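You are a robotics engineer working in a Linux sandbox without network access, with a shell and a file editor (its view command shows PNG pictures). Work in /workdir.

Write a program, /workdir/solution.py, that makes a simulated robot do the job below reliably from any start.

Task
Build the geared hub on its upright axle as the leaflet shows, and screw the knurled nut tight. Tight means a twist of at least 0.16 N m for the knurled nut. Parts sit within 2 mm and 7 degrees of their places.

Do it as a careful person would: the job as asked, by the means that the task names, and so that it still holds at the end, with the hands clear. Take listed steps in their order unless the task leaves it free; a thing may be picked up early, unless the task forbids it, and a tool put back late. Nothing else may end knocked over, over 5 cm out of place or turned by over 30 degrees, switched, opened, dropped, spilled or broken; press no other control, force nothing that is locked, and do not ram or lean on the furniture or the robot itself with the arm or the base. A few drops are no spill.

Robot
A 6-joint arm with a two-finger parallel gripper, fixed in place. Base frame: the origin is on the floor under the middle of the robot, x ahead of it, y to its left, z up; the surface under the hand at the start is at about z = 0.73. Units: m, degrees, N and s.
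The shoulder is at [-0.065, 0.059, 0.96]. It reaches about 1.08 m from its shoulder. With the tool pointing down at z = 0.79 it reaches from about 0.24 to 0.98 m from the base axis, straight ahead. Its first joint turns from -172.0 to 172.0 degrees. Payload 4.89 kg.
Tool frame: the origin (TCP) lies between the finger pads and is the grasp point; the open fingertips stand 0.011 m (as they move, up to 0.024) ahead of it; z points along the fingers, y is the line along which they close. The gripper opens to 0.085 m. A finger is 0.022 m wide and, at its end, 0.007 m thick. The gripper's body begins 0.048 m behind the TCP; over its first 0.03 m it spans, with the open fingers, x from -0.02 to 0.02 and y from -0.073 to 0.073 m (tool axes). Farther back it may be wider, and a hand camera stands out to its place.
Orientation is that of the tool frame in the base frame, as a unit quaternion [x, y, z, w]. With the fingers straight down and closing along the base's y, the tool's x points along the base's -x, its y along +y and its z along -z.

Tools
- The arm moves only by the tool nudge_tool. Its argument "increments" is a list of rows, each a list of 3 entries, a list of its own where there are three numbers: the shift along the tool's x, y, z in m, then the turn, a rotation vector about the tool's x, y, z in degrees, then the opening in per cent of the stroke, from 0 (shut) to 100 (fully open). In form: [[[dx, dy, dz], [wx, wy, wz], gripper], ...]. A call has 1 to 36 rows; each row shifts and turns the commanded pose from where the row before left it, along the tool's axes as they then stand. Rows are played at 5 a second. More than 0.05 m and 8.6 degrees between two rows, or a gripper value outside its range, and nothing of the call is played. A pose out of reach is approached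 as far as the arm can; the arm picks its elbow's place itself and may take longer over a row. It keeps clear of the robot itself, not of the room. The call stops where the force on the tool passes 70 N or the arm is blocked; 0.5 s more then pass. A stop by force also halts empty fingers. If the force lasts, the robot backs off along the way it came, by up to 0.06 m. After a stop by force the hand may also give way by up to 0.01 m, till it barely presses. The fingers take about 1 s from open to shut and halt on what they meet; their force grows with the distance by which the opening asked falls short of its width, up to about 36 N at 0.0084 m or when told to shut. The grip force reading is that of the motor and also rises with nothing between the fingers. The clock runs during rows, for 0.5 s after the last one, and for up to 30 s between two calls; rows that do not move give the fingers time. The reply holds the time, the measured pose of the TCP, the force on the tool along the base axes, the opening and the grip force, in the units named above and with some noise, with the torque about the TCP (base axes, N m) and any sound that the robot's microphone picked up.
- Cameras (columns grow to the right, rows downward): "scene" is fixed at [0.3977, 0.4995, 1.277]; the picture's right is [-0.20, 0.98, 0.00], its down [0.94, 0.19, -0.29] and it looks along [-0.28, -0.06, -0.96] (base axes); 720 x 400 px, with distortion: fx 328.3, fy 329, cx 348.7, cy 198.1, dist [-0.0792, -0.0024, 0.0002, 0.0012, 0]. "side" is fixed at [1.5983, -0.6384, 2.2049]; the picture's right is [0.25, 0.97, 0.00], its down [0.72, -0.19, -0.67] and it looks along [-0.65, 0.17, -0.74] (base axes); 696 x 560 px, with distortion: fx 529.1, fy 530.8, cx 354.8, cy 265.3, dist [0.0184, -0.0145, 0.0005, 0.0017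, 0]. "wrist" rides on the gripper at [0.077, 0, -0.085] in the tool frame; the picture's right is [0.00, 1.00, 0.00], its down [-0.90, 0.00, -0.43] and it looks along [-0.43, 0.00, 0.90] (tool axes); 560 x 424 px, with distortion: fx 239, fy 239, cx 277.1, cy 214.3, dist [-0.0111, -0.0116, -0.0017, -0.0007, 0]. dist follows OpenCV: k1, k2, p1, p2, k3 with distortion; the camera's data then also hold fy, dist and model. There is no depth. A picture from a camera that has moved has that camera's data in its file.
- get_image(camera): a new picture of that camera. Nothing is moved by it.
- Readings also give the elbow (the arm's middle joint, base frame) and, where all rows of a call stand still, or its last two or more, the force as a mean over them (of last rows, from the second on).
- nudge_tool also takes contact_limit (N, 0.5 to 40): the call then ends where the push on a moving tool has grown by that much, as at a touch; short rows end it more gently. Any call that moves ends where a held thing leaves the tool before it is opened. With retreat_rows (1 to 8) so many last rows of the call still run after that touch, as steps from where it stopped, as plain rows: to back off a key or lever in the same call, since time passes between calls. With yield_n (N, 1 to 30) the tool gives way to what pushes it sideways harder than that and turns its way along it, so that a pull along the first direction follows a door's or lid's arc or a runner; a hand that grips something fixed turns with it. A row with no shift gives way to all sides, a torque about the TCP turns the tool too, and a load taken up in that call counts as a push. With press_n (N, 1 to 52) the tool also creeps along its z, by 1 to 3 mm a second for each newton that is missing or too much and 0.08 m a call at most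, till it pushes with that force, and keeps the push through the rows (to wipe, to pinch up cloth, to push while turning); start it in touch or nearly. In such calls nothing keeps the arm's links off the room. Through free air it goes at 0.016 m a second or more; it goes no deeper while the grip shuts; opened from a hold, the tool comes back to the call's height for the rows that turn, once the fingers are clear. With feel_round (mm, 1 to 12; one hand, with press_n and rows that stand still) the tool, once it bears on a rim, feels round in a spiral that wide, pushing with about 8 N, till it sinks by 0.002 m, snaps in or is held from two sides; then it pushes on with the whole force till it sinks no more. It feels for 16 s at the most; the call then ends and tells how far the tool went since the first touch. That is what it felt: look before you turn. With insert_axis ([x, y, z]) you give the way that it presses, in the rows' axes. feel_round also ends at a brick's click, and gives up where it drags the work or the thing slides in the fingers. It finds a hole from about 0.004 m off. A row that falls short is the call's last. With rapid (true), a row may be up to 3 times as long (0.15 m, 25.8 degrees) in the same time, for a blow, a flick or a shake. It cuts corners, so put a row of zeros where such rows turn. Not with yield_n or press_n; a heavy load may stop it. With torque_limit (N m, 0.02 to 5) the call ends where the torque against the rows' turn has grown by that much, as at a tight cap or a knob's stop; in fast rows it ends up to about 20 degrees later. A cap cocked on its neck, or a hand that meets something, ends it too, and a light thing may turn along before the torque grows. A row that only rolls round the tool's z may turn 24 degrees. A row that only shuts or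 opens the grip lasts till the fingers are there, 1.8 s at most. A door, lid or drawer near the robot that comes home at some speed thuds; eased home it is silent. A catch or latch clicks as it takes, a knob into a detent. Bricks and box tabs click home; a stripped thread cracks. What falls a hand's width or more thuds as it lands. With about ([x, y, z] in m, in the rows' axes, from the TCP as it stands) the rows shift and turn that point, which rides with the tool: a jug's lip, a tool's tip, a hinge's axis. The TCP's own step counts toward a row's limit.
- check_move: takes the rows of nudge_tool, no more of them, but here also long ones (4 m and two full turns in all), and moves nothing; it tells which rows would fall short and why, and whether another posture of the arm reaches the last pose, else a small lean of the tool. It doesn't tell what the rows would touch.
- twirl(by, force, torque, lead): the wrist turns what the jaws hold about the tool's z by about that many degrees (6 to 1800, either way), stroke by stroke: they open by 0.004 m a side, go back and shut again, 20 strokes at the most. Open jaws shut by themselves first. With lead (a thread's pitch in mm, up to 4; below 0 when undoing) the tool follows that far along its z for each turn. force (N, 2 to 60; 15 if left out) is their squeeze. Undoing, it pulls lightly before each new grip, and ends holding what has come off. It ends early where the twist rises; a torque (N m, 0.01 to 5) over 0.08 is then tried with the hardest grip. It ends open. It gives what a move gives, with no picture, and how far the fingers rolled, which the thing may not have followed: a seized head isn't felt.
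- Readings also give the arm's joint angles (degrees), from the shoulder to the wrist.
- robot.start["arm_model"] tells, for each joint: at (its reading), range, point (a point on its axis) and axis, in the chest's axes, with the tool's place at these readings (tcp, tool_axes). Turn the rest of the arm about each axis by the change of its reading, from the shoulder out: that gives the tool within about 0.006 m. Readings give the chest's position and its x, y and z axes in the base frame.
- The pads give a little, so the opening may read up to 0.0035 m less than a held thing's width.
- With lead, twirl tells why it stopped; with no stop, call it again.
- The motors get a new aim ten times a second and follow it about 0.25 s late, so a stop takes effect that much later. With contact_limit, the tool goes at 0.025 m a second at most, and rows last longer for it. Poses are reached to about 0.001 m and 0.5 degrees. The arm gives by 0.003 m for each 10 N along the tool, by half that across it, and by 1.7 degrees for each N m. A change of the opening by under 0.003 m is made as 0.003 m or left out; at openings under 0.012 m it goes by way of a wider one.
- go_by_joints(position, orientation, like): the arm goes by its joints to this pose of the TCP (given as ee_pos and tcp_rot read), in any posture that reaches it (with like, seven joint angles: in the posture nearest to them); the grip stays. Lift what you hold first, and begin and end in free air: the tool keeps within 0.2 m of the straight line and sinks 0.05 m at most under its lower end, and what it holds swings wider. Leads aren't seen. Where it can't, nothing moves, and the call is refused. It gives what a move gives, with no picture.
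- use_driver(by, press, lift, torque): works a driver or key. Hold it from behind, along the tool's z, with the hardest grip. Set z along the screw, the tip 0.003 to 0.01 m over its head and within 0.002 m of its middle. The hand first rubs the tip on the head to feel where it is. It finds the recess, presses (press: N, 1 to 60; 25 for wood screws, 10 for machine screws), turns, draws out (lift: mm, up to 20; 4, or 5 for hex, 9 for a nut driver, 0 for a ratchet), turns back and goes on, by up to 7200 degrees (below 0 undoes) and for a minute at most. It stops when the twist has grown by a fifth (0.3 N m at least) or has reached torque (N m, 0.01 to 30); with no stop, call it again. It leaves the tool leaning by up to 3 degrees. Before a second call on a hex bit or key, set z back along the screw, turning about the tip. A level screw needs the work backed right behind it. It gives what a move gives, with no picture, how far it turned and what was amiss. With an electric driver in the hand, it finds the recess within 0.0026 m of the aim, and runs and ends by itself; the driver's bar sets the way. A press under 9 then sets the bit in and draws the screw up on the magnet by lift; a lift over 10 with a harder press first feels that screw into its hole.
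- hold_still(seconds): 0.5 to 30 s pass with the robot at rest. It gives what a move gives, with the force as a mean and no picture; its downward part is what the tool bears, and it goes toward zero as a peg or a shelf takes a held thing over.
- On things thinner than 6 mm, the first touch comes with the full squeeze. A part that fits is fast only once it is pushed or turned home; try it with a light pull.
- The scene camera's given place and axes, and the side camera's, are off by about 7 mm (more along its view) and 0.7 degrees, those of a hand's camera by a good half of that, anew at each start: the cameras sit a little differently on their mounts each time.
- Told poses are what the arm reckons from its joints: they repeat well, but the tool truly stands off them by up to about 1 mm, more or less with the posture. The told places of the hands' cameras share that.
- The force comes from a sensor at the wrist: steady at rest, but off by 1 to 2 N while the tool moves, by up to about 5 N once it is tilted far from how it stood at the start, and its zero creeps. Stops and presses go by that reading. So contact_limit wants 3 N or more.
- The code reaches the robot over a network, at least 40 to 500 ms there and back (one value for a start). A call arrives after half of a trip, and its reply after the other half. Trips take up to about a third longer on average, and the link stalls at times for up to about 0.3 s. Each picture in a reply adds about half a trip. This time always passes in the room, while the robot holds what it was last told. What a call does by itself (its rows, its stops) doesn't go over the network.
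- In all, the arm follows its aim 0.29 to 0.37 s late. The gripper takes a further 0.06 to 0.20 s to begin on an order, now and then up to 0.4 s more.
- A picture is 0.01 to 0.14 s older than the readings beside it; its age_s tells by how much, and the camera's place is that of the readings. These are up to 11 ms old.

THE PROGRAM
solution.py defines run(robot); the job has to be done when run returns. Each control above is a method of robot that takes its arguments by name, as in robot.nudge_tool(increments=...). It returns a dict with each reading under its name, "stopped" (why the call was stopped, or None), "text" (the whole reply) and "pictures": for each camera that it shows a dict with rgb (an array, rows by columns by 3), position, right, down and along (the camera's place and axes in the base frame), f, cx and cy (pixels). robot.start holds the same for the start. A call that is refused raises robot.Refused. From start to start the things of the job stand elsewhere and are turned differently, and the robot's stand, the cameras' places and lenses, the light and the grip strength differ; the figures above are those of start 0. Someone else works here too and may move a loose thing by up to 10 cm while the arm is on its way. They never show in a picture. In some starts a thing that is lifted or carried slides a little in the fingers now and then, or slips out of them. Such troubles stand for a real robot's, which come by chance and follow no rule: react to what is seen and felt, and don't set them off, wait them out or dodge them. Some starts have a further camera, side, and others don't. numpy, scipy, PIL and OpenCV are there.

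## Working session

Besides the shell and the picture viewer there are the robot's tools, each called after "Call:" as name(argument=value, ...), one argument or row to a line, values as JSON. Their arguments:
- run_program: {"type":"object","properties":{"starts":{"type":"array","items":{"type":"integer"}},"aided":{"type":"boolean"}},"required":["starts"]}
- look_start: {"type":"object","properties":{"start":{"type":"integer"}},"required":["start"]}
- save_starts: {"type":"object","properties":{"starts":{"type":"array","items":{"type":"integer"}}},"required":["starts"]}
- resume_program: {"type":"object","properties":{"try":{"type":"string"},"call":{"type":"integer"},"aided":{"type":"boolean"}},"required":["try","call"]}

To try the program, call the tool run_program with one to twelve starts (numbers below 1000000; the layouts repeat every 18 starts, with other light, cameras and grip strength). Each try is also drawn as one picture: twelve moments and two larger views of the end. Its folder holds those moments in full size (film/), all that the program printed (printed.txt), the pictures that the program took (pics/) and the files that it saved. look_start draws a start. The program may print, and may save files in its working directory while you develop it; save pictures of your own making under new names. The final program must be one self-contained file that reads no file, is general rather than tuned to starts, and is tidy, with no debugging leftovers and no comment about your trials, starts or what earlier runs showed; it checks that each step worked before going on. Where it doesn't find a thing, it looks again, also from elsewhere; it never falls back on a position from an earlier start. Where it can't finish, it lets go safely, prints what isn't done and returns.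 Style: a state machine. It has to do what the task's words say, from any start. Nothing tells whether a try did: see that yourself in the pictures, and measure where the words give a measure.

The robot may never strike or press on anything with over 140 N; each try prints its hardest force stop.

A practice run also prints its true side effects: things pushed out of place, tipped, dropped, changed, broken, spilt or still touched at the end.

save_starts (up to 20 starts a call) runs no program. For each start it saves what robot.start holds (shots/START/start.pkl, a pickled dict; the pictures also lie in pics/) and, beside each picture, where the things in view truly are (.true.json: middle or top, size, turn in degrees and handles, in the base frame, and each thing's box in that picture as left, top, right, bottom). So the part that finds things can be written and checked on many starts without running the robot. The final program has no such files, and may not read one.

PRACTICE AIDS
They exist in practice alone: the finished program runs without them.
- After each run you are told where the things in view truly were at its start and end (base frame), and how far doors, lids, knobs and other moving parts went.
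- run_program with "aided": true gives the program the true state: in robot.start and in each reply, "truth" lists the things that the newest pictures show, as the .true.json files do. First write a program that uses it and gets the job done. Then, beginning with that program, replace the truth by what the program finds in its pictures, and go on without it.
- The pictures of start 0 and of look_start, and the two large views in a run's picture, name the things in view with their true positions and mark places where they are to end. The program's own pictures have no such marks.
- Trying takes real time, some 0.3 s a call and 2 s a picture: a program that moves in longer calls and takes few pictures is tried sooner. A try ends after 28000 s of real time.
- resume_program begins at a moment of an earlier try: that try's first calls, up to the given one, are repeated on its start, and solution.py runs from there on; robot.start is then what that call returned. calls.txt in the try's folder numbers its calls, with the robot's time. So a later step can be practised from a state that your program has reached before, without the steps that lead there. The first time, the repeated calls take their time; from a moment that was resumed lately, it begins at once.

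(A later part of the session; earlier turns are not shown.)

```bash
cd /workdir && cat src/f_arm.py src/g_plan.py
```

```text
# ---------------------------------------------------------------------------- the arm

ARM_SPAN, ARM_OFFSET, WRIST_LINK, HAND_LINK = 817.0, 134.0, 100.0, 242.0
MOST_ROWS, ROW_SHIFT, ROW_TURN = 36, 45.0, 8.0
TOUCH, PUSH_STEP, GIVE = 5.0, 2.5, 0.15


class Dropped(Exception):
    """The held part has left the fingers."""


class Blocked(Exception):
    """A move did not get to its end."""


class Arm:
    """Moves, readings and pictures, all in the frame of the fixture."""

    def __init__(self, robot):
        self.robot, self.reading = robot, robot.start
        self.site, self.mount = Pose(np.zeros(3)), CAMERA
        self.shoulder = 1e3 * np.add(robot.start["chest position"], robot.start["arm_model"]["point"][0])
        self.stroke, self.held_width = 100.0, None
        self.biases = []
        self.first_view = self.view_of(robot.start["pictures"]["wrist"])

    @property
    def tool(self):
        place = 1e3 * vec(*self.reading["ee_pos"]) + np.mean(self.biases, 0)
        return self.site.inverse() @ Pose(place, Rotation.from_quat(self.reading["tcp_rot"]).as_matrix())

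    @property
    def opening(self):
        return max(1e3 * self.reading["gripper_width"], 0.0)

    @property
    def force(self):
        return self.site.R.T @ self.reading["force"]

    def look(self):
        self.follow([self.tool])
        return self.view_of(self.robot.get_image(camera="wrist")["pictures"]["wrist"])

    def view_of(self, picture):
        """Also notes how far the told place of the tool differs from that of its camera."""
        axes = np.column_stack([picture["right"], picture["down"], picture["along"]])
        camera = Pose(1e3 * vec(*picture["position"]), Rotation.from_matrix(axes).as_matrix())
        tool = camera @ CAMERA.inverse()
        self.biases.append(tool.p - 1e3 * vec(*self.reading["ee_pos"]))
        return View(picture, self.site.inverse() @ tool, self.mount, self.opening)

    def posture(self, tool):
        """For a pose of the tool: the reach to spare, and the angles of the first and last joint."""
        tool = self.site @ tool
        wrist = tool.p - HAND_LINK * tool.axis - self.shoulder
        swing = bearing(wrist) - np.degrees(np.arcsin(min(ARM_OFFSET / length(wrist[:2]), 1)))
        across = heading(swing + 90)
        outward = unit(np.cross(tool.axis, across))
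        spare = ARM_SPAN - length(wrist - ARM_OFFSET * across - WRIST_LINK * outward)
        return spare, swing, np.degrees(np.arctan2(-outward @ tool.R[:, 1], -outward @ tool.R[:, 0]))

    def reaches(self, tool):
        spare, _, roll = self.posture(tool)
        return spare > 9 and abs(roll) < 170

    def within_reach(self, tool):
        """The pose, drawn towards the robot if the arm is too short for it."""
        home = (self.site.inverse() @ Pose(self.shoulder)).p
        for _ in range(60):
            if self.posture(tool)[0] < 10:
                tool = Pose(tool.p + 4 * unit((home - tool.p) * [1, 1, 0]), tool.R)
        return tool

    def line(self, start, goal, step=ROW_SHIFT):
        """Poses from start to goal, a row apart, turning the way that the last joint can."""
        ends = []
        for pose in (start, goal):
            yaw, tilt = yaw_and_tilt(pose.R)
            ahead = self.posture(pose)[1] - bearing(self.site.R[:, 0])
            ends.append(np.r_[pose.p, ahead + wrap(yaw - ahead), tilt])
        change = ends[1] - ends[0]
        rows = max(length(change[:3]) / step, length(change[3:]) / ROW_TURN, 1)
        path = np.linspace(*ends, int(np.ceil(rows)) + 1)[1:]
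        return [Pose(row[:3], pointing(*row[3:])) for row in path]

    def follow(self, poses, **limits):
        """Plays the poses as rows. True if all were played, False if a touch ended them."""
        while poses:
            rows = []
            for last, pose in zip([self.tool] + poses, poses[:MOST_ROWS]):
                step = last.inverse() @ pose
                turn = Rotation.from_matrix(step.R).as_rotvec(degrees=True)
                rows.append([(step.p / 1e3).tolist(), turn.tolist(), self.stroke])
            self.reading = self.robot.nudge_tool(increments=rows, **limits)
            self.check_hold()
            stop = self.reading["stopped"]
            if not stop:
                poses = poses[MOST_ROWS:]
            elif "left the tool" in stop:
                nearest = np.argmin([length(pose.p - self.tool.p) for pose in poses[:MOST_ROWS]])
                poses = [self.tool] * 3 + self.line(self.tool, poses[nearest]) + poses[nearest + 1:]
            elif limits:
                return False
            else:
                raise Blocked(stop)
        return True

    def check_hold(self):
        if self.held_width and self.opening < self.held_width - min(3.0, self.held_width / 2):
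            self.held_width = None
            raise Dropped()

    def move(self, goal, step=ROW_SHIFT, **limits):
        return self.follow(self.line(self.tool, goal, step), **limits)

    def lift(self, by, step=15.0, **limits):
        """Moves straight up or down, leaving all else as it is."""
        start = self.tool
        return self.follow([start.raised(z) for z in np.linspace(0, by, 2 + int(abs(by) / step))[1:]], **limits)

    def sink_to(self, height, limit=TOUCH):
        """Goes straight down to a height, unless it meets something. True if it got there."""
        return self.lift(height - self.tool.p[2], 5.0, contact_limit=limit)

    def settle(self, goal):
        """Comes down on the goal in steps that each halve its sideways error. False at a touch."""
        free = self.move(goal.raised(9), 5.0, contact_limit=TOUCH)
        for left in (3, 2, 1):
            tool, off = self.tool, goal.p - self.tool.p
            over = Pose(tool.p + off * [0.5, 0.5, 0] * (length(off[:2]) > 0.25), tool.R)
            free = free and self.follow([over.raised(off[2] / left / k) for k in (2, 1)], contact_limit=TOUCH)
        return free

    def set_opening(self, opening):
        self.held_width, self.stroke = None, float(np.clip(100 * opening / FULL_OPENING, 0, 100))
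        self.follow([self.tool] * 2)

    def grip(self):
        self.set_opening(0)
        self.held_width = self.opening if self.opening > 2 else None

    def bear_down(self, height, most):
        """Pushes down in short steps that give way sideways, to a height or up to a force.

        It ends with the load taken off.
        """
        rest, opening, aim = self.force, self.opening, self.tool.p
        while self.tool.p[2] > height and self.opening < opening + 4:
            load = self.force - rest
            if load[2] > most or self.tool.p[2] - aim[2] > most:
                break
            step = np.r_[np.clip(GIVE * load[:2], -0.8, 0.8), -PUSH_STEP]
            self.follow([Pose(self.tool.p + step, self.tool.R)] * 3)
            aim = aim + step
        self.follow([Pose(2 * self.tool.p - aim, self.tool.R)] * 2)

    def twirl(self, **options):
        self.held_width = None
        self.reading = self.robot.twirl(**options)
        self.stroke = float(np.clip(100 * self.opening / FULL_OPENING, 0, 100))
        return self.reading["text"]


# ---------------------------------------------------------------------------- planning

WIDE_BERTH, TIGHT_BERTH, FINGER_ROOM = 14.0, 1.5, 12.0
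FACING_LEAFLET = 90.0
MOST_TILTS = -55.0, 40.0


def shortfall(points, posts, margin):
    """How far the points must rise to clear the fixture, its neighbours and the posts.

    Posts are upright cylinders: x, y, radius and top. Points may be a stack of sets.
    """
    x, y = points[..., 0], points[..., 1]
    leaflet = np.where(abs(x) < 300, np.minimum(2 * (y + margin - 148), 260), BENCH)
    neighbours = np.interp(margin - x, [455, 456, 477, 478, 560, 561], [BENCH, 30, 30, 115, 115, 400])
    top = np.maximum(ground(points, margin), np.maximum(leaflet, neighbours))
    for px, py, radius, height in posts:
        top = np.where((x - px) ** 2 + (y - py) ** 2 < (radius + margin) ** 2, np.maximum(top, height), top)
    return (top + margin * 0.7 - points[..., 2]).max(-1)


def body_points(kind):
    """Points all over the underside and the sides of a part."""
    return np.concatenate([kind.circle(kind.radius * share, depth, 16)
                           for share, depth in ((1, 0), (1, kind.height), (0.5, kind.height))])


def post_of(part):
    points = part.pose.placed(body_points(part.kind))
    return *part.pose.p[:2], length((points - part.pose.p)[:, :2]).max(), points[:, 2].max()


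def level_tilt(kind, held):
    """The tilt of the hand at which the held part stands upright."""
    tilt = np.degrees(np.arctan2(-held.axis[0], -held.axis[2]))
    return wrap(tilt, 180) if kind.rolls else tilt


def grip_at(part, yaw, tilt, side, shift, hand, posts):
    """The deepest grip in this direction that clears all, and the length that the pads bite."""
    kind, pose = part.kind, part.pose
    axes, tip = pointing(yaw, tilt), fingertip(kind.width)
    anchor = pose.p + (kind.height / 2 - kind.depth) * pose.axis if pose.lean < 75 else pose.p - 3 * UP
    tool = Pose(anchor + shift * heading(yaw) - axes @ [side, 0, tip], axes)
    corners = (pose.inverse() @ tool).placed(vec((-PAD_HALF, 0, tip), (PAD_HALF, 0, tip)))
    too_deep = kind.height / 2 - corners[:, 2].min() - kind.shoulder + 1
    tool = tool.raised(max(0, too_deep, shortfall(tool.placed(hand), posts, TIGHT_BERTH)))
    line = (tool.inverse() @ pose).placed(np.linspace(-0.5, 0.5, 41)[:, None] * kind.height * UP)
    return tool, kind.height * ((abs(line[:, 0]) < PAD_HALF - 0.5) & (line[:, 2] < tip - 0.3)).mean()


def plan_grip(arm, part, posts, for_axle):
    """The best pose of the tool for gripping a part, or None.

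    For the axle, only the kind's own grip will do; else any from which it can be set upright.
    """
    kind, pose = part.kind, part.pose
    hand = np.r_[hand_points(kind.width), hand_points(kind.width + FINGER_ROOM)]
    posts = [post for post in posts if length(pose.p[:2] - post[:2]) < 300]
    if pose.lean < 8:
        yaws = bearing(pose.R[:, 0]) - kind.phase + np.arange(0, 360, kind.yaw_step)
        tilts, shifts = (-25, -12, 0, 12, 25), (-5, 0, 5)
    else:
        yaws = bearing(pose.axis) + vec(0, 180)
        tilts, shifts = np.arange(MOST_TILTS[0], MOST_TILTS[1], 5), np.arange(-12, 13, 2)
    best, lowest = None, np.inf
    for yaw, tilt, shift in itertools.product(yaws, *(([kind.tilt], [0]) if for_axle else (tilts, shifts))):
        side = kind.side if for_axle else np.clip(tilt / 4, -6, 6)
        tool, bite = grip_at(part, yaw, tilt, side, shift, hand, posts)
        if bite < 3.8 or not (arm.reaches(tool) and arm.reaches(tool.raised(35))):
            continue
        crowding = shortfall(tool.raised(kind.height).placed(hand), posts, 6.0)
        cost = abs(wrap(yaw - FACING_LEAFLET)) / 60 - min(bite, 7) + 0.2 * np.clip(crowding, 0, 10)
        if not for_axle:
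            held = tool.inverse() @ pose
            needed = level_tilt(kind, held)
            upright = Pose(np.zeros(3), pointing(0, np.clip(needed, *MOST_TILTS)))
            askew = abs(needed - np.clip(needed, *MOST_TILTS))
            fall = (upright @ held).placed(body_points(kind))[:, 2].min() - upright.placed(hand)[:, 2].min()
            slender = kind.name == PIN.name
            cost += (abs(tilt) + abs(needed)) / 25 + abs(shift) / 8 + askew * (1 if slender else 0.1)
            cost += 0.4 * max(0, fall + 8 * slender)
        if cost < lowest:
            best, lowest = tool, cost
    return best


def plan_setting(arm, kind, held, target, yaws, posts):
    """The pose of the tool that stands the held part on a target, facing the best of these ways."""
    needed = level_tilt(kind, held)
    hand, options = hand_points(kind.width + FINGER_ROOM), []
    for order, yaw in enumerate(yaws):
        axes = pointing(yaw, np.clip(needed, *MOST_TILTS))
        part = Pose(np.zeros(3), axes) @ held
        foot = part.p - part.axis * np.sign(part.axis[2]) * kind.height / 2
        foot[2] = part.placed(body_points(kind))[:, 2].min()
        tool = Pose(target - foot, axes)
        reached = arm.reaches(tool) and arm.reaches(tool.raised(AXLE_TOP + 25 - target[2]))
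        crowding = max(0, shortfall(tool.raised(15).placed(hand), posts, WIDE_BERTH))
        options.append((order + crowding + 1e3 * (not reached), tool))
    return min(options, key=lambda option: option[0])[1]


def plan_view(arm, point, yaw, posts, distance=55.0):
    """A pose with the open hand over a point and the camera facing about this way."""
    hand, options = hand_points(FULL_OPENING), []
    for turn, tilt in itertools.product((0, -20, 20, -45, 45, -70, 70), (0, 15, 30)):
        axes = pointing(yaw + turn, tilt)
        tool = Pose(point - axes @ [0, 0, distance], axes)
        rise = max(0, shortfall(tool.placed(hand), posts, WIDE_BERTH))
        near = arm.within_reach(tool.raised(rise))
        cost = rise + 0.5 * abs(turn) + tilt + length((near.p - tool.p)[:2]) + 1e3 * (not arm.reaches(near))
        options.append((cost, near))
        if cost < 10:
            break
    return min(options, key=lambda option: option[0])[1]


def plan_spot(arm, near, posts):
    """A roomy place on the board, well within reach."""
    places = grid(BOARD_MIDDLE - BOARD_HALF + 55, BOARD_MIDDLE + BOARD_HALF - [55, 90], 10)
    room = length(np.maximum(abs(places[:, :2]) - BASE_HALF, 0))
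    for x, y, radius, top in posts:
        room = np.minimum(room, length(places[:, :2] - [x, y]) - radius - top / 3)
    spare = vec(*[arm.posture(Pose(place + 80 * UP, pointing(0)))[0] for place in places])
    cost = length(places - near) / 12 - np.minimum(room, 60) - np.minimum(spare, 70)
    return places[cost.argmin()]


def plan_route(arm, goal, points, posts, floor):
    """Rows that rise from the tool's pose, pass over all obstacles and come down on the goal."""
    start = arm.tool
    path = [start] + arm.line(start, goal, ROW_SHIFT * 0.75)
    placed = np.stack([pose.placed(points) for pose in path])
    rise = shortfall(placed, posts, WIDE_BERTH)
    if length((goal.p - start.p)[:2]) > 60:
        rise = np.maximum(rise, floor + 8 - placed[..., 2].min(-1))
    heights = vec(*[pose.p[2] for pose in path])
    distance = np.maximum(abs(np.subtract.outer(*[np.arange(len(path))] * 2)) - 1, 0)
    safe = np.maximum(heights, (heights + rise - 22 * distance).max(1))
    over = [pose.raised(z - pose.p[2]) for pose, z in zip(path, safe)]
    over[1:-1] = [arm.within_reach(pose) for pose in over[1:-1]]
    corners = [start] + over[:1] * 2 * int(safe[0] > heights[0] + 3) + over[1:]
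    corners += [over[-1]] * int(safe[-1] > heights[-1] + 3) + [goal]
    return [pose for a, b in zip(corners, corners[1:]) for pose in arm.line(a, b)]
```

```bash
cd /workdir && cat src/a_geometry.py src/b_view.py src/c_fixture.py src/d_parts.py
```

```text
"""Builds the geared hub on its axle, in the order of the leaflet, and tightens the nut.

Lengths are in mm and angles in degrees. Once the fixture is found, all poses are in its
frame: the origin lies on the parts board under the axle, and y points towards the leaflet.
Everything is located with the wrist camera, by fitting edge models to its pictures.
"""
import itertools
from collections import Counter
from dataclasses import dataclass, field, replace
from enum import Enum, auto

import cv2
import numpy as np
from scipy.spatial.transform import Rotation

# ---------------------------------------------------------------------------- geometry

X, Y, UP = np.eye(3)


def vec(*values):
    return np.array(values, float)


def length(v):
    return np.linalg.norm(v, axis=-1)


def unit(v):
    return v / (length(v)[..., None] + 1e-12)


def rotation(vector):
    return Rotation.from_rotvec(vector, degrees=True).as_matrix()


def heading(angle):
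    a = np.radians(angle)
    return np.stack([np.cos(a), np.sin(a), 0 * a], -1)


def bearing(v):
    return np.degrees(np.arctan2(v[..., 1], v[..., 0]))


def wrap(angle, period=360.0):
    return (angle + period / 2) % period - period / 2


def pointing(yaw, tilt=0.0):
    """Tool axes with the fingers down and the camera facing yaw; a tilt below 0 raises it."""
    return rotation(np.multiply.outer(yaw, UP)) @ rotation(np.multiply.outer(180 - tilt, Y))


def yaw_and_tilt(axes):
    return bearing(axes[:, 1]) - 90, -np.degrees(np.arctan2(axes[2, 0], -axes[2, 2]))


@dataclass
class Pose:
    """A place and axes; both may be stacks of several."""
    p: np.ndarray
    R: np.ndarray = field(default_factory=lambda: np.eye(3))

    def __matmul__(self, other):
        return Pose(self.p + (self.R @ other.p[..., None])[..., 0], self.R @ other.R)

    def __getitem__(self, index):
        return Pose(self.p[index], self.R[index])

    def inverse(self):
        return Pose(-self.R.T @ self.p, self.R.T)

    def turned(self, vectors):
        return vectors @ np.swapaxes(self.R, -1, -2)

    def placed(self, points):
        return self.p[..., None, :] + self.turned(points)

    def raised(self, by):
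        return Pose(self.p + by * UP, self.R)

    @property
    def axis(self):
        return self.R[..., 2]

    @property
    def lean(self):
        return np.degrees(np.arccos(np.clip(abs(self.R[..., 2, 2]), 0, 1)))


# ---------------------------------------------------------------------------- the hand

FULL_OPENING, PAD_HALF, PALM = 85.0, 11.0, 48.8
CAMERA = Pose(vec(76.85, 0, -84.75), rotation(-25.5 * Y) @ rotation(90 * UP))
LOOK_DOWN = -25.0


def fingertip(opening):
    """How far the fingertips stand ahead of the TCP."""
    return np.interp(opening, [15, 26, 39, 51, 68, 85], [24.1, 23.7, 22.6, 20.6, 16.9, 10.7])


def hand_solids(opening):
    """The gripper as tapered blocks: two rectangles (x0, x1, y0, y1, z) each, in tool axes."""
    y, z = opening / 2, fingertip(opening)
    finger = [((-11, 11, y, y + 7.5, z), (-11, 11, y, y + 8.5, z - 17)),
              ((-11, 11, y, y + 8.5, z - 17), (-13.5, 13.5, y, y + 17, z - 37)),
              ((-19.5, 19.5, y + 1, y + 17, z - 38), (-19.5, 19.5, 7, 22, -78)),
              ((-13.5, 13.5, y + 8, y + 27, z - 43), (-13.5, 13.5, y + 8, y + 33, z - 54)),
              ((-9, 9, y + 15, y + 33, z - 50), (-9, 9, 40, 67, -62 - 0.3 * opening))]
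    other = [tuple((x0, x1, -y1, -y0, h) for x0, x1, y0, y1, h in block) for block in finger]
    return finger + other + [((-20, 20, -22, 22, -PALM), (-20, 20, -22, 22, -64)),
                             ((-30, 30, -38, 38, -64), (-38, 38, -45, 45, -100))]


def hand_points(opening):
    """Points all over the fingers, the gripper's body, the camera and the wrist."""
    behind = [((38, 100, -24, 24, -78), (38, 100, -24, 24, -120)),
              ((-42, 42, -45, 45, -100), (-50, 50, -50, 50, -220))]
    points = []
    for first, last in hand_solids(opening) + behind:
        step = 5 if first[4] > -20 else 11
        for x0, x1, y0, y1, z in np.linspace(first, last, 2 + int((first[4] - last[4]) / (2 * step))):
            xs = np.linspace(x0, x1, 2 + int((x1 - x0) / step))
            ys = np.linspace(y0, y1, 2 + int((y1 - y0) / step))
            points += [(x, y, z) for x in xs for y in ys
                       if z == first[4] or x in (x0, x1) or y in (y0, y1)]
    return np.array(points)


# ---------------------------------------------------------------------------- pictures

# brightness, warmth (red against blue) and blush (red and blue against green)
OPPONENTS = np.array([[1 / 3, 1, 0.5], [1 / 3, 0, -1], [1 / 3, -1, 0.5]], "f4")


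class View:
    """A wrist picture, with its edges and the pose from which it was taken."""

    def __init__(self, picture, tool, mount, opening):
        self.tool, self.mount, self.opening = tool, mount, opening
        self.focal = float(picture["f"]), float(picture.get("fy", picture["f"]))
        self.middle = float(picture["cx"]), float(picture["cy"])
        self.lens = [float(k) for k in picture.get("dist", np.zeros(5))]
        rgb = cv2.GaussianBlur(np.asarray(picture["rgb"], "f4"), (0, 0), 0.5) + 12
        self.image, self.colour = rgb @ OPPONENTS, np.log(rgb) @ OPPONENTS
        dx, dy = (cv2.Scharr(self.colour, cv2.CV_32F, i, 1 - i, scale=1 / 32) for i in (1, 0))
        xx, yy, xy = (dx * dx).sum(2), (dy * dy).sum(2), (dx * dy).sum(2)
        self.tensor = cv2.merge([xx - yy, 2 * xy, xx + yy])
        self.free, self.matches = self._unhidden(), {}

    @property
    def camera(self):
        return self.tool @ self.mount

    def _unhidden(self):
        free = np.zeros(self.image.shape[:2], np.uint8)
        free[3:-3, 3:-3] = 1
        for block in hand_solids(self.opening):
            corners = vec(*[(x, y, z) for x0, x1, y0, y1, z in block
                            for x in (x0, x1) for y in (y0, y1)])
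            pixels = np.clip(self.project(self.tool.placed(corners)), -2000, 2000)
            cv2.fillConvexPoly(free, cv2.convexHull(pixels.round().astype(np.int32)), 0)
        return cv2.erode(free, np.ones((5, 5), np.uint8))

    def project(self, points):
        return self._bend(*self._rays(points))

    def _rays(self, points):
        local = ((points - self.camera.p).reshape(-1, 3) @ self.camera.R).T.astype("f4")
        return (local[:2] / np.maximum(local[2], 1)).reshape(2, *points.shape[:-1])

    def _bend(self, x, y):
        k1, k2, p1, p2, k3 = self.lens
        r2 = np.minimum(x * x + y * y, 2.5)
        k = 1 + r2 * (k1 + r2 * (k2 + r2 * k3)) + 2 * p1 * y + 2 * p2 * x
        (fx, fy), (cx, cy) = self.focal, self.middle
        return np.stack([(x * k + p2 * r2) * fx + cx, (y * k + p1 * r2) * fy + cy], -1)

    def on_level(self, pixels, height):
        """Where the rays through these pixels meet a level plane."""
        matrix = np.eye(3)
        matrix[[0, 1], [0, 1]], matrix[:2, 2] = self.focal, self.middle
        flat = cv2.undistortPoints(np.reshape(pixels, (-1, 1, 2)).astype(float), matrix, vec(*self.lens))
        rays = self.camera.turned(np.c_[flat[:, 0], np.ones(len(flat))])
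        return self.camera.p + rays * (height - self.camera.p[2]) / np.minimum(rays[:, 2:], -0.05)

    def edge(self, points, tangents):
        """Pixels of edge points, and the edge's normals in the picture."""
        x, y = self._rays(points)
        a, b, c = (tangents.reshape(-1, 3) @ self.camera.R).T.astype("f4").reshape(3, *x.shape)
        u, v = b - y * c, x * c - a
        size = np.sqrt(u * u + v * v) + 1e-9
        return self._bend(x, y), np.stack([u / size, v / size], -1)

    @staticmethod
    def sample(image, pixels, how=cv2.INTER_LINEAR):
        count, width = pixels.size // 2, 1024
        grid = np.zeros((count // width + 1, width, 2), "f4")
        grid.reshape(-1, 2)[:count] = np.clip(pixels.reshape(-1, 2), -9, 9999)
        values = cv2.remap(image, grid, None, how).reshape(-1, *image.shape[2:])
        return values[:count].reshape(pixels.shape[:-1] + image.shape[2:])

    def shows(self, pixels):
        return self.sample(self.free, pixels, cv2.INTER_NEAREST) > 0

    def agreement(self, pixels, normals):
        """From -1 to 1: how well the picture's edges at these pixels have these normals."""
        a, b, energy = np.moveaxis(self.sample(self.tensor, pixels), -1, 0)
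        u, v = normals[..., 0], normals[..., 1]
        return (a * (u * u - v * v) + b * 2 * u * v) / (energy + 0.025 ** 2)

    def nearest_edges(self, pixels, normals, reach):
        """The strongest edge within reach along each normal: where it lies, and its weight."""
        steps = np.arange(-reach - 1.5, reach + 1.6, 0.5)
        line = pixels[:, None] + steps[:, None] * normals[:, None]
        side = 0.7 * normals[:, None, ::-1] * [1, -1]
        profile = sum(self.sample(self.image, line + k * side, cv2.INTER_CUBIC) for k in (-1, 0, 1))
        slope = length(profile[:, 2:] - profile[:, :-2]) / (profile[..., :1].mean(1) + 1)
        steps = steps[2:-2]
        peaks = (slope[:, 1:-1] >= slope[:, :-2]) & (slope[:, 1:-1] > slope[:, 2:])
        merit = peaks * slope[:, 1:-1] * np.exp(-0.5 * (steps / reach) ** 2)
        best, rows = merit.argmax(1), np.arange(len(pixels))
        a, b, c = (slope[rows, best + k] for k in range(3))
        offset = steps[best] + 0.25 * (a - c) / np.minimum(a - 2 * b + c, -1e-6)
        found = pixels + np.clip(offset, -reach, reach)[:, None] * normals
        return found, (merit.max(1) > 0) * self.shows(found) * b * b / (b * b + 0.04 ** 2)


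def fit_edges(views, edges, spread, reaches):
    """Finds the parameters that lay a model's edges on those of the views.

    edges(parameters, view) gives pixels, normals and visibility. The parameters start at
    zero and are expected within spread. Returns them with the share of edges that match.
    """
    values = np.zeros(len(spread))
    for reach in reaches:
        targets, shown = [], 0
        for view in views:
            pixels, normals, visible = edges(values, view)
            visible = visible & view.shows(pixels)
            found, weight = view.nearest_edges(pixels, normals, reach)
            targets.append((found, normals, weight * visible))
            shown += visible.sum()
        weights = np.concatenate([weight for _, _, weight in targets])

        def gaps(x):
            return np.concatenate([((edges(x, view)[0] - found) * normals).sum(1)
                                   for view, (found, normals, _) in zip(views, targets)])

        gap = gaps(values)
        slopes = np.stack([gaps(values + 0.1 * step) - gap for step in np.diag(spread)], 1) / 0.1
        change = np.zeros(len(spread))
        for _ in range(5):
            trust = weights / (1 + ((gap + slopes @ change) / (0.15 + reach / 5)) ** 2)
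            normal = slopes.T @ (trust[:, None] * slopes) + 0.3 * np.eye(len(spread))
            change = -np.linalg.solve(normal, slopes.T @ (trust * gap) + 0.3 * values / spread)
        values = values + change * spread
    return values, (weights * (abs(gap + slopes @ change) < 0.6)).sum() / max(shown, 1)


# ---------------------------------------------------------------------------- the fixture

BASE_HALF, BASE_TOP = vec(75, 50), 13.0
BOARD_MIDDLE, BOARD_HALF, BENCH = vec(0, -20), vec(400, 155), -12.0
SHAFT_RADIUS, AXLE_TOP, SUN_RADIUS, SUN_TOP = 4.75, 115.0, 9.0, 57.0


def within(points, middle, half):
    return (abs(points[..., 0] - middle[0]) < half[0]) & (abs(points[..., 1] - middle[1]) < half[1])


def ground(points, margin=0.0):
    """Height of the base plate, the board or the bench under these points."""
    board = np.where(within(points, BOARD_MIDDLE, BOARD_HALF + margin), 0.0, BENCH)
    return np.where(within(points, (0, 0), BASE_HALF + margin), BASE_TOP, board)


def in_sight(points, eye):
    """False for points that the board or the axle hides from the eye."""
    ray, height = eye - points, points[..., 2]
    sunk = (height < -1) & within(points - ray * (points / (ray + 1e-9))[..., 2:], BOARD_MIDDLE, BOARD_HALF)
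    share = -(points * ray)[..., :2].sum(-1) / ((ray ** 2)[..., :2].sum(-1) + 1e-9)
    nearest = points + share[..., None] * ray
    past = length(nearest[..., :2])
    shaft = (past < SHAFT_RADIUS + 1) & (nearest[..., 2] < AXLE_TOP + 8)
    sun = (past < SUN_RADIUS + 0.5) & (nearest[..., 2] < SUN_TOP + 12) & (height < SUN_TOP)
    return ~sunk & ~((shaft | sun) & (share > 0))


def find_base(view, height):
    """The pose of the fixture, from the axle's green base plate lying near this height."""
    colour = cv2.GaussianBlur(view.colour, (0, 0), 1.5)
    for limit in (-0.09, -0.07, -0.11, -0.13, -0.05):
        green = ((colour[..., 2] < limit) & (colour[..., 1] < 0.15) & (view.free > 0)).astype(np.uint8)
        green = cv2.morphologyEx(green, cv2.MORPH_OPEN, np.ones((3, 3)))
        green = cv2.morphologyEx(green, cv2.MORPH_CLOSE, np.ones((7, 7)))
        for contour in cv2.findContours(green, cv2.RETR_EXTERNAL, cv2.CHAIN_APPROX_NONE)[0]:
            if cv2.contourArea(contour) < 600:
                continue
            outline = view.on_level(contour, height)[:, :2].astype("f4")
            middle, size, angle = cv2.minAreaRect(outline)
            if size[0] < size[1]:
                size, angle = size[::-1], angle + 90
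            if max(abs(size / BASE_HALF / 2 - 1)) > 0.13 or cv2.contourArea(outline) < 0.8 * np.prod(size):
                continue
            angle += 180 * (heading(angle + 90)[:2] @ middle < 0)
            fixture = Pose(vec(*middle, height - BASE_TOP), rotation(angle * UP))
            around = view.project(fixture.placed(heading(np.arange(0, 360, 10)) * [105, 80, 0]))
            if np.median(view.sample(colour, around)[:, 1]) > 0.25:
                return fixture
    return None


def fixture_edges(camera):
    """Points, tangents and visibility of the base plate's rim and the shaft's two sides."""
    points, tangents, visible = [], [], []
    for normal in heading(np.arange(0, 360, 90)):
        along = np.cross(UP, normal)
        out, half = abs(normal[:2]) @ BASE_HALF, abs(along[:2]) @ BASE_HALF
        points += [normal * out + along * s * half + BASE_TOP * UP for s in np.linspace(-0.9, 0.9, 30)]
        tangents += [along] * 30
        visible += [camera @ normal < out - 8] * 30
    distance = length(camera[:2])
    for sign in (-1, 1):
        side = heading(bearing(camera) + sign * np.degrees(np.arccos(min(SHAFT_RADIUS / distance, 1))))
        points += [SHAFT_RADIUS * side + z * UP for z in np.linspace(62, 96, 20)]
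        tangents += [UP] * 20
        visible += [distance > 40] * 20
    return np.array(points), np.array(tangents), np.array(visible)


def calibrate(views):
    """Corrections of the fixture's frame and of the camera's mount, and how well they fit."""
    def poses(x):
        return Pose(x[:3], rotation(x[3] * UP)), Pose(x[4:7], rotation(x[7:]))

    def edges(x, view):
        fixture, slip = poses(x)
        tool, mount = view.tool, view.mount
        points, tangents, visible = fixture_edges((tool @ mount).p)
        view.tool, view.mount = fixture.inverse() @ tool, mount @ slip
        pixels, normals = view.edge(points, tangents)
        view.tool, view.mount = tool, mount
        return pixels, normals, visible

    x, match = fit_edges(views, edges, vec(10, 10, 5, 3, 3, 3, 3, 0.4, 0.4, 0.4), (14, 9, 5, 3, 2, 1.5))
    return *poses(x), match


# ---------------------------------------------------------------------------- the parts

TOP, NEAR, FAR = 90, 0, 180
PLANET_ORBIT = 16.0


def holes(radius):
    """Points and tangents on the rim of one planet hole."""
    ring = heading(np.arange(0, 360, 30))
    return PLANET_ORBIT * X + radius * ring, np.cross(UP, ring)


def arm():
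    """Points and tangents on the outline of one arm of the clutch."""
    sides = [(x, y, 0) for x in (11.8, 13.2, 14.6) for y in (-2.4, 2.4)]
    return vec(*sides, (16.9, -0.7, 0), (16.9, 0.7, 0)), vec(*[X] * 6, Y, Y)


def tooth():
    """Points and tangents on the flanks of one tooth of a planet gear."""
    return vec((8, -0.75, 0), (8, 0.75, 0)), heading(vec(15, -15))


@dataclass(eq=False)
class Kind:
    """What one kind of part looks like, how it is held and where it belongs.

    Its frame lies in its middle, with z along its axis; depths count from its top.
    """
    name: str
    radius: float
    height: float
    colour: str
    face: tuple             # radius and depth at which that colour shows
    rims: list              # radius, depth and elevation of the side from which a rim shows
    width: float            # between the fingers
    depth: float            # of the fingertips
    seat: float             # height of its underside on the axle
    entry: float = AXLE_TOP  # height of its underside where it first has to fit
    shoulder: float = 99.0  # depth at which it grows wider than the fingers' place
    walls: list = ()        # radius and depth of points on its silhouette
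    fold: int = 0           # number of holes, arms or teeth
    pattern: tuple = ()     # their radius, that of the plain face, their depth, sign (holes +1)
    marks: tuple = ()       # the outline of one of them
    phase: float = 0.0      # their direction on the axle
    yaw_step: float = 15.0  # between the directions from which it may be gripped
    tilt: float = 0.0       # of the hand
    side: float = 0.0       # the part's place across the finger pads
    press: float = 0.0      # opening with which a press fit is pushed home
    release: float = 0.0    # height over its seat at which the fingers let it go
    sure: float = 0.45      # evidence needed in close views
    count: int = 1
    on_stand: bool = False
    rolls: bool = False

    def __post_init__(self):
        rows = []
        for radius, depth, elevation in self.rims:
            out = heading(np.linspace(0, 360, int(10 + 1.5 * radius), endpoint=False))
            up, level = heading(elevation)[[1, 0]]
            rows.append([radius * out - depth * UP, np.cross(UP, out), level * out + up * UP])
        self.plain = sum(len(row[0]) for row in rows)
        for k in range(self.fold if self.marks else 0):
            points, tangents = (m @ rotation(-360 * k / self.fold * UP) for m in self.marks)
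            rows.append([points, tangents, 0 * points + UP])
        self.points, self.tangents, self.normals = map(np.concatenate, zip(*rows))
        self.points += self.height / 2 * UP

    def circle(self, radius, depth, count):
        return radius * heading(np.arange(count) * 360 / count) + (self.height / 2 - depth) * UP

    def edges(self, pose, view, marked=False, stride=1):
        """Pixels, normals and visibility of its edges, for one pose or a stack of them."""
        used, eye = slice(0, None if marked else self.plain, stride), view.camera.p
        points, tangents = pose.placed(self.points[used]), pose.turned(self.tangents[used])
        own_eye = ((eye - pose.p)[..., None, :] @ pose.R)[..., 0, :]
        visible = own_eye @ self.normals[used].T > (self.points * self.normals).sum(1)[used] + 5
        if self.walls:
            radii, depths = vec(*[(s * r, d) for r, d in self.walls for s in (-1, 1)]).T[..., None]
            axis = pose.axis[..., None, :]
            across = np.cross(axis, unit(eye - pose.p)[..., None, :])
            sides = pose.p[..., None, :] + (self.height / 2 - depths) * axis + radii * unit(across)
            points = np.concatenate([points, sides], -2)
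            tangents = np.concatenate([tangents, axis + 0 * sides], -2)
            visible = np.concatenate([visible, length(across + 0 * sides) > 0.3], -1)
        return *view.edge(points, tangents), visible & in_sight(points, eye) if stride == 1 else visible


RED = Kind("red bearing", 15, 7, "red", (12.2, 0),
           [(15, 0, TOP), (13.2, 0, TOP), (11.2, 0, TOP), (9.2, 0, TOP)],
           width=30, depth=7, seat=26, entry=57, tilt=-25, side=-6, press=20.5, release=19, on_stand=True)
CAGE = Kind("planet cage", 27.5, 14, "steel", (25, 10),
            [(22.4, 0, TOP), (9.5, 0, TOP), (27.5, 10, 20), (22.3, 10, NEAR)],
            width=44.5, depth=6.5, seat=33, entry=57, shoulder=10, tilt=-25, side=-6,
            fold=4, pattern=(16, 20.5, 0, 1), marks=holes(3.1))
PIN = Kind("planet pin", 2.45, 24, "steel", (0.7, 0), [(2.3, 0, TOP)],
           walls=[(2.45, d) for d in range(2, 23, 2)],
           width=4.9, depth=9, seat=39, entry=47, side=-7, sure=0.35, count=4, rolls=True)
GEAR = Kind("planet gear", 8.8, 10, "brass", (5, 0), [(2.45, 0, TOP), (2.5, 0, TOP), (8.3, 0, TOP), (8.4, 9.5, NEAR)],
            walls=[(8.6, d) for d in (2, 4, 6, 8)],
            width=15.2, depth=7.5, seat=47, entry=63, side=-6.5, sure=0.3, count=4, rolls=True,
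            fold=16, pattern=(8.1, 5.2, 0, -1), marks=tooth(), yaw_step=22.5)
PLATE = Kind("cage plate", 22.3, 7, "steel", (20.5, 0),
             [(22.3, 0, TOP), (9.3, 0, TOP), (22.3, 7, NEAR)],
             width=44.5, depth=5.5, seat=57, entry=63, on_stand=True,
             fold=4, pattern=(16, 20.5, 0, 1), marks=holes(3.1))
RING = Kind("gear ring", 27.5, 24, "steel", (26.3, 0),
            [(27.5, 0, TOP), (23.6, 0, TOP), (27.5, 24, NEAR), (23.2, 24, FAR)],
            walls=[(27.5, d) for d in range(4, 22, 4)],
            width=54.7, depth=12, seat=37, entry=64, fold=48, pattern=(24.2, 26.4, 0, -1), phase=3.75)
CLUTCH = Kind("cross clutch", 17, 7, "steel", (7.8, 0), [(10.2, 0, TOP), (5.2, 0, TOP)],
              width=33.8, depth=5.5, seat=64, on_stand=True,
              fold=4, pattern=(14, 7.8, 0, -1), marks=arm(), yaw_step=90)
SHELL = Kind("hub shell", 37.5, 55, "steel", (22, 8.5),
             [(16.9, 0, TOP), (13.3, 0, TOP), (9.8, 4, TOP), (28, 8.5, TOP), (37.5, 16.5, 30),
              (37.5, 51.5, NEAR)],
             width=33.8, depth=7, seat=29.7, entry=64, shoulder=8.5,
             fold=14, pattern=(34.5, 36.3, 16.5, 1), phase=90)
BLUE = Kind("blue bearing", 13, 8, "blue", (9.2, 0),
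            [(13, 0, TOP), (10.9, 0, TOP), (7.5, 0, TOP), (5.1, 0, TOP)],
            width=26, depth=5.5, seat=79.5, press=12.5, release=32.5)
COVER = Kind("dust cover", 18, 6, "steel", (11, 0), [(17.7, 0, TOP), (5.3, 0, TOP), (17.9, 4, NEAR), (5.2, 6, FAR)],
             width=36.1, depth=5.5, seat=87.3, on_stand=True)
SLEEVE = Kind("axle sleeve", 8.4, 9, "steel", (6.8, 0), [(8.3, 0, TOP), (5.2, 0, TOP), (8.3, 9, NEAR)],
              walls=[(8.35, d) for d in (2, 4.5, 7)], width=16.7, depth=7, seat=93.3, rolls=True)
NUT = Kind("knurled nut", 12.8, 10, "steel", (9, 0), [(12.7, 0, TOP), (5.1, 0, TOP), (12.7, 10, NEAR)],
           walls=[(12.7, d) for d in (3, 7)], width=25.5, depth=8, seat=102.3, release=5.7, rolls=True)
HOLDER_RADIUS, HOLDER_TOP = 7.6, 9.0
PIN_IN_HOLDER = replace(PIN, rims=PIN.rims + [(HOLDER_RADIUS, 15, 45), (HOLDER_RADIUS, 24, NEAR), (3.3, 15, NEAR)],
                        walls=PIN.walls[:6], rolls=False)
EMPTY_HOLE = replace(PIN, rims=[(3.1, 16, TOP)], walls=())
ON_AXLE = {PIN: replace(PIN, walls=PIN.walls[:7]),
           GEAR: replace(GEAR, rims=GEAR.rims[2:] + [(2.3, -6, TOP)], walls=GEAR.walls + [(2.45, -2), (2.45, -4)])}
LEAFLET = [RED, CAGE, PIN, GEAR, PLATE, RING, CLUTCH, SHELL, BLUE, COVER, SLEEVE, NUT]
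```

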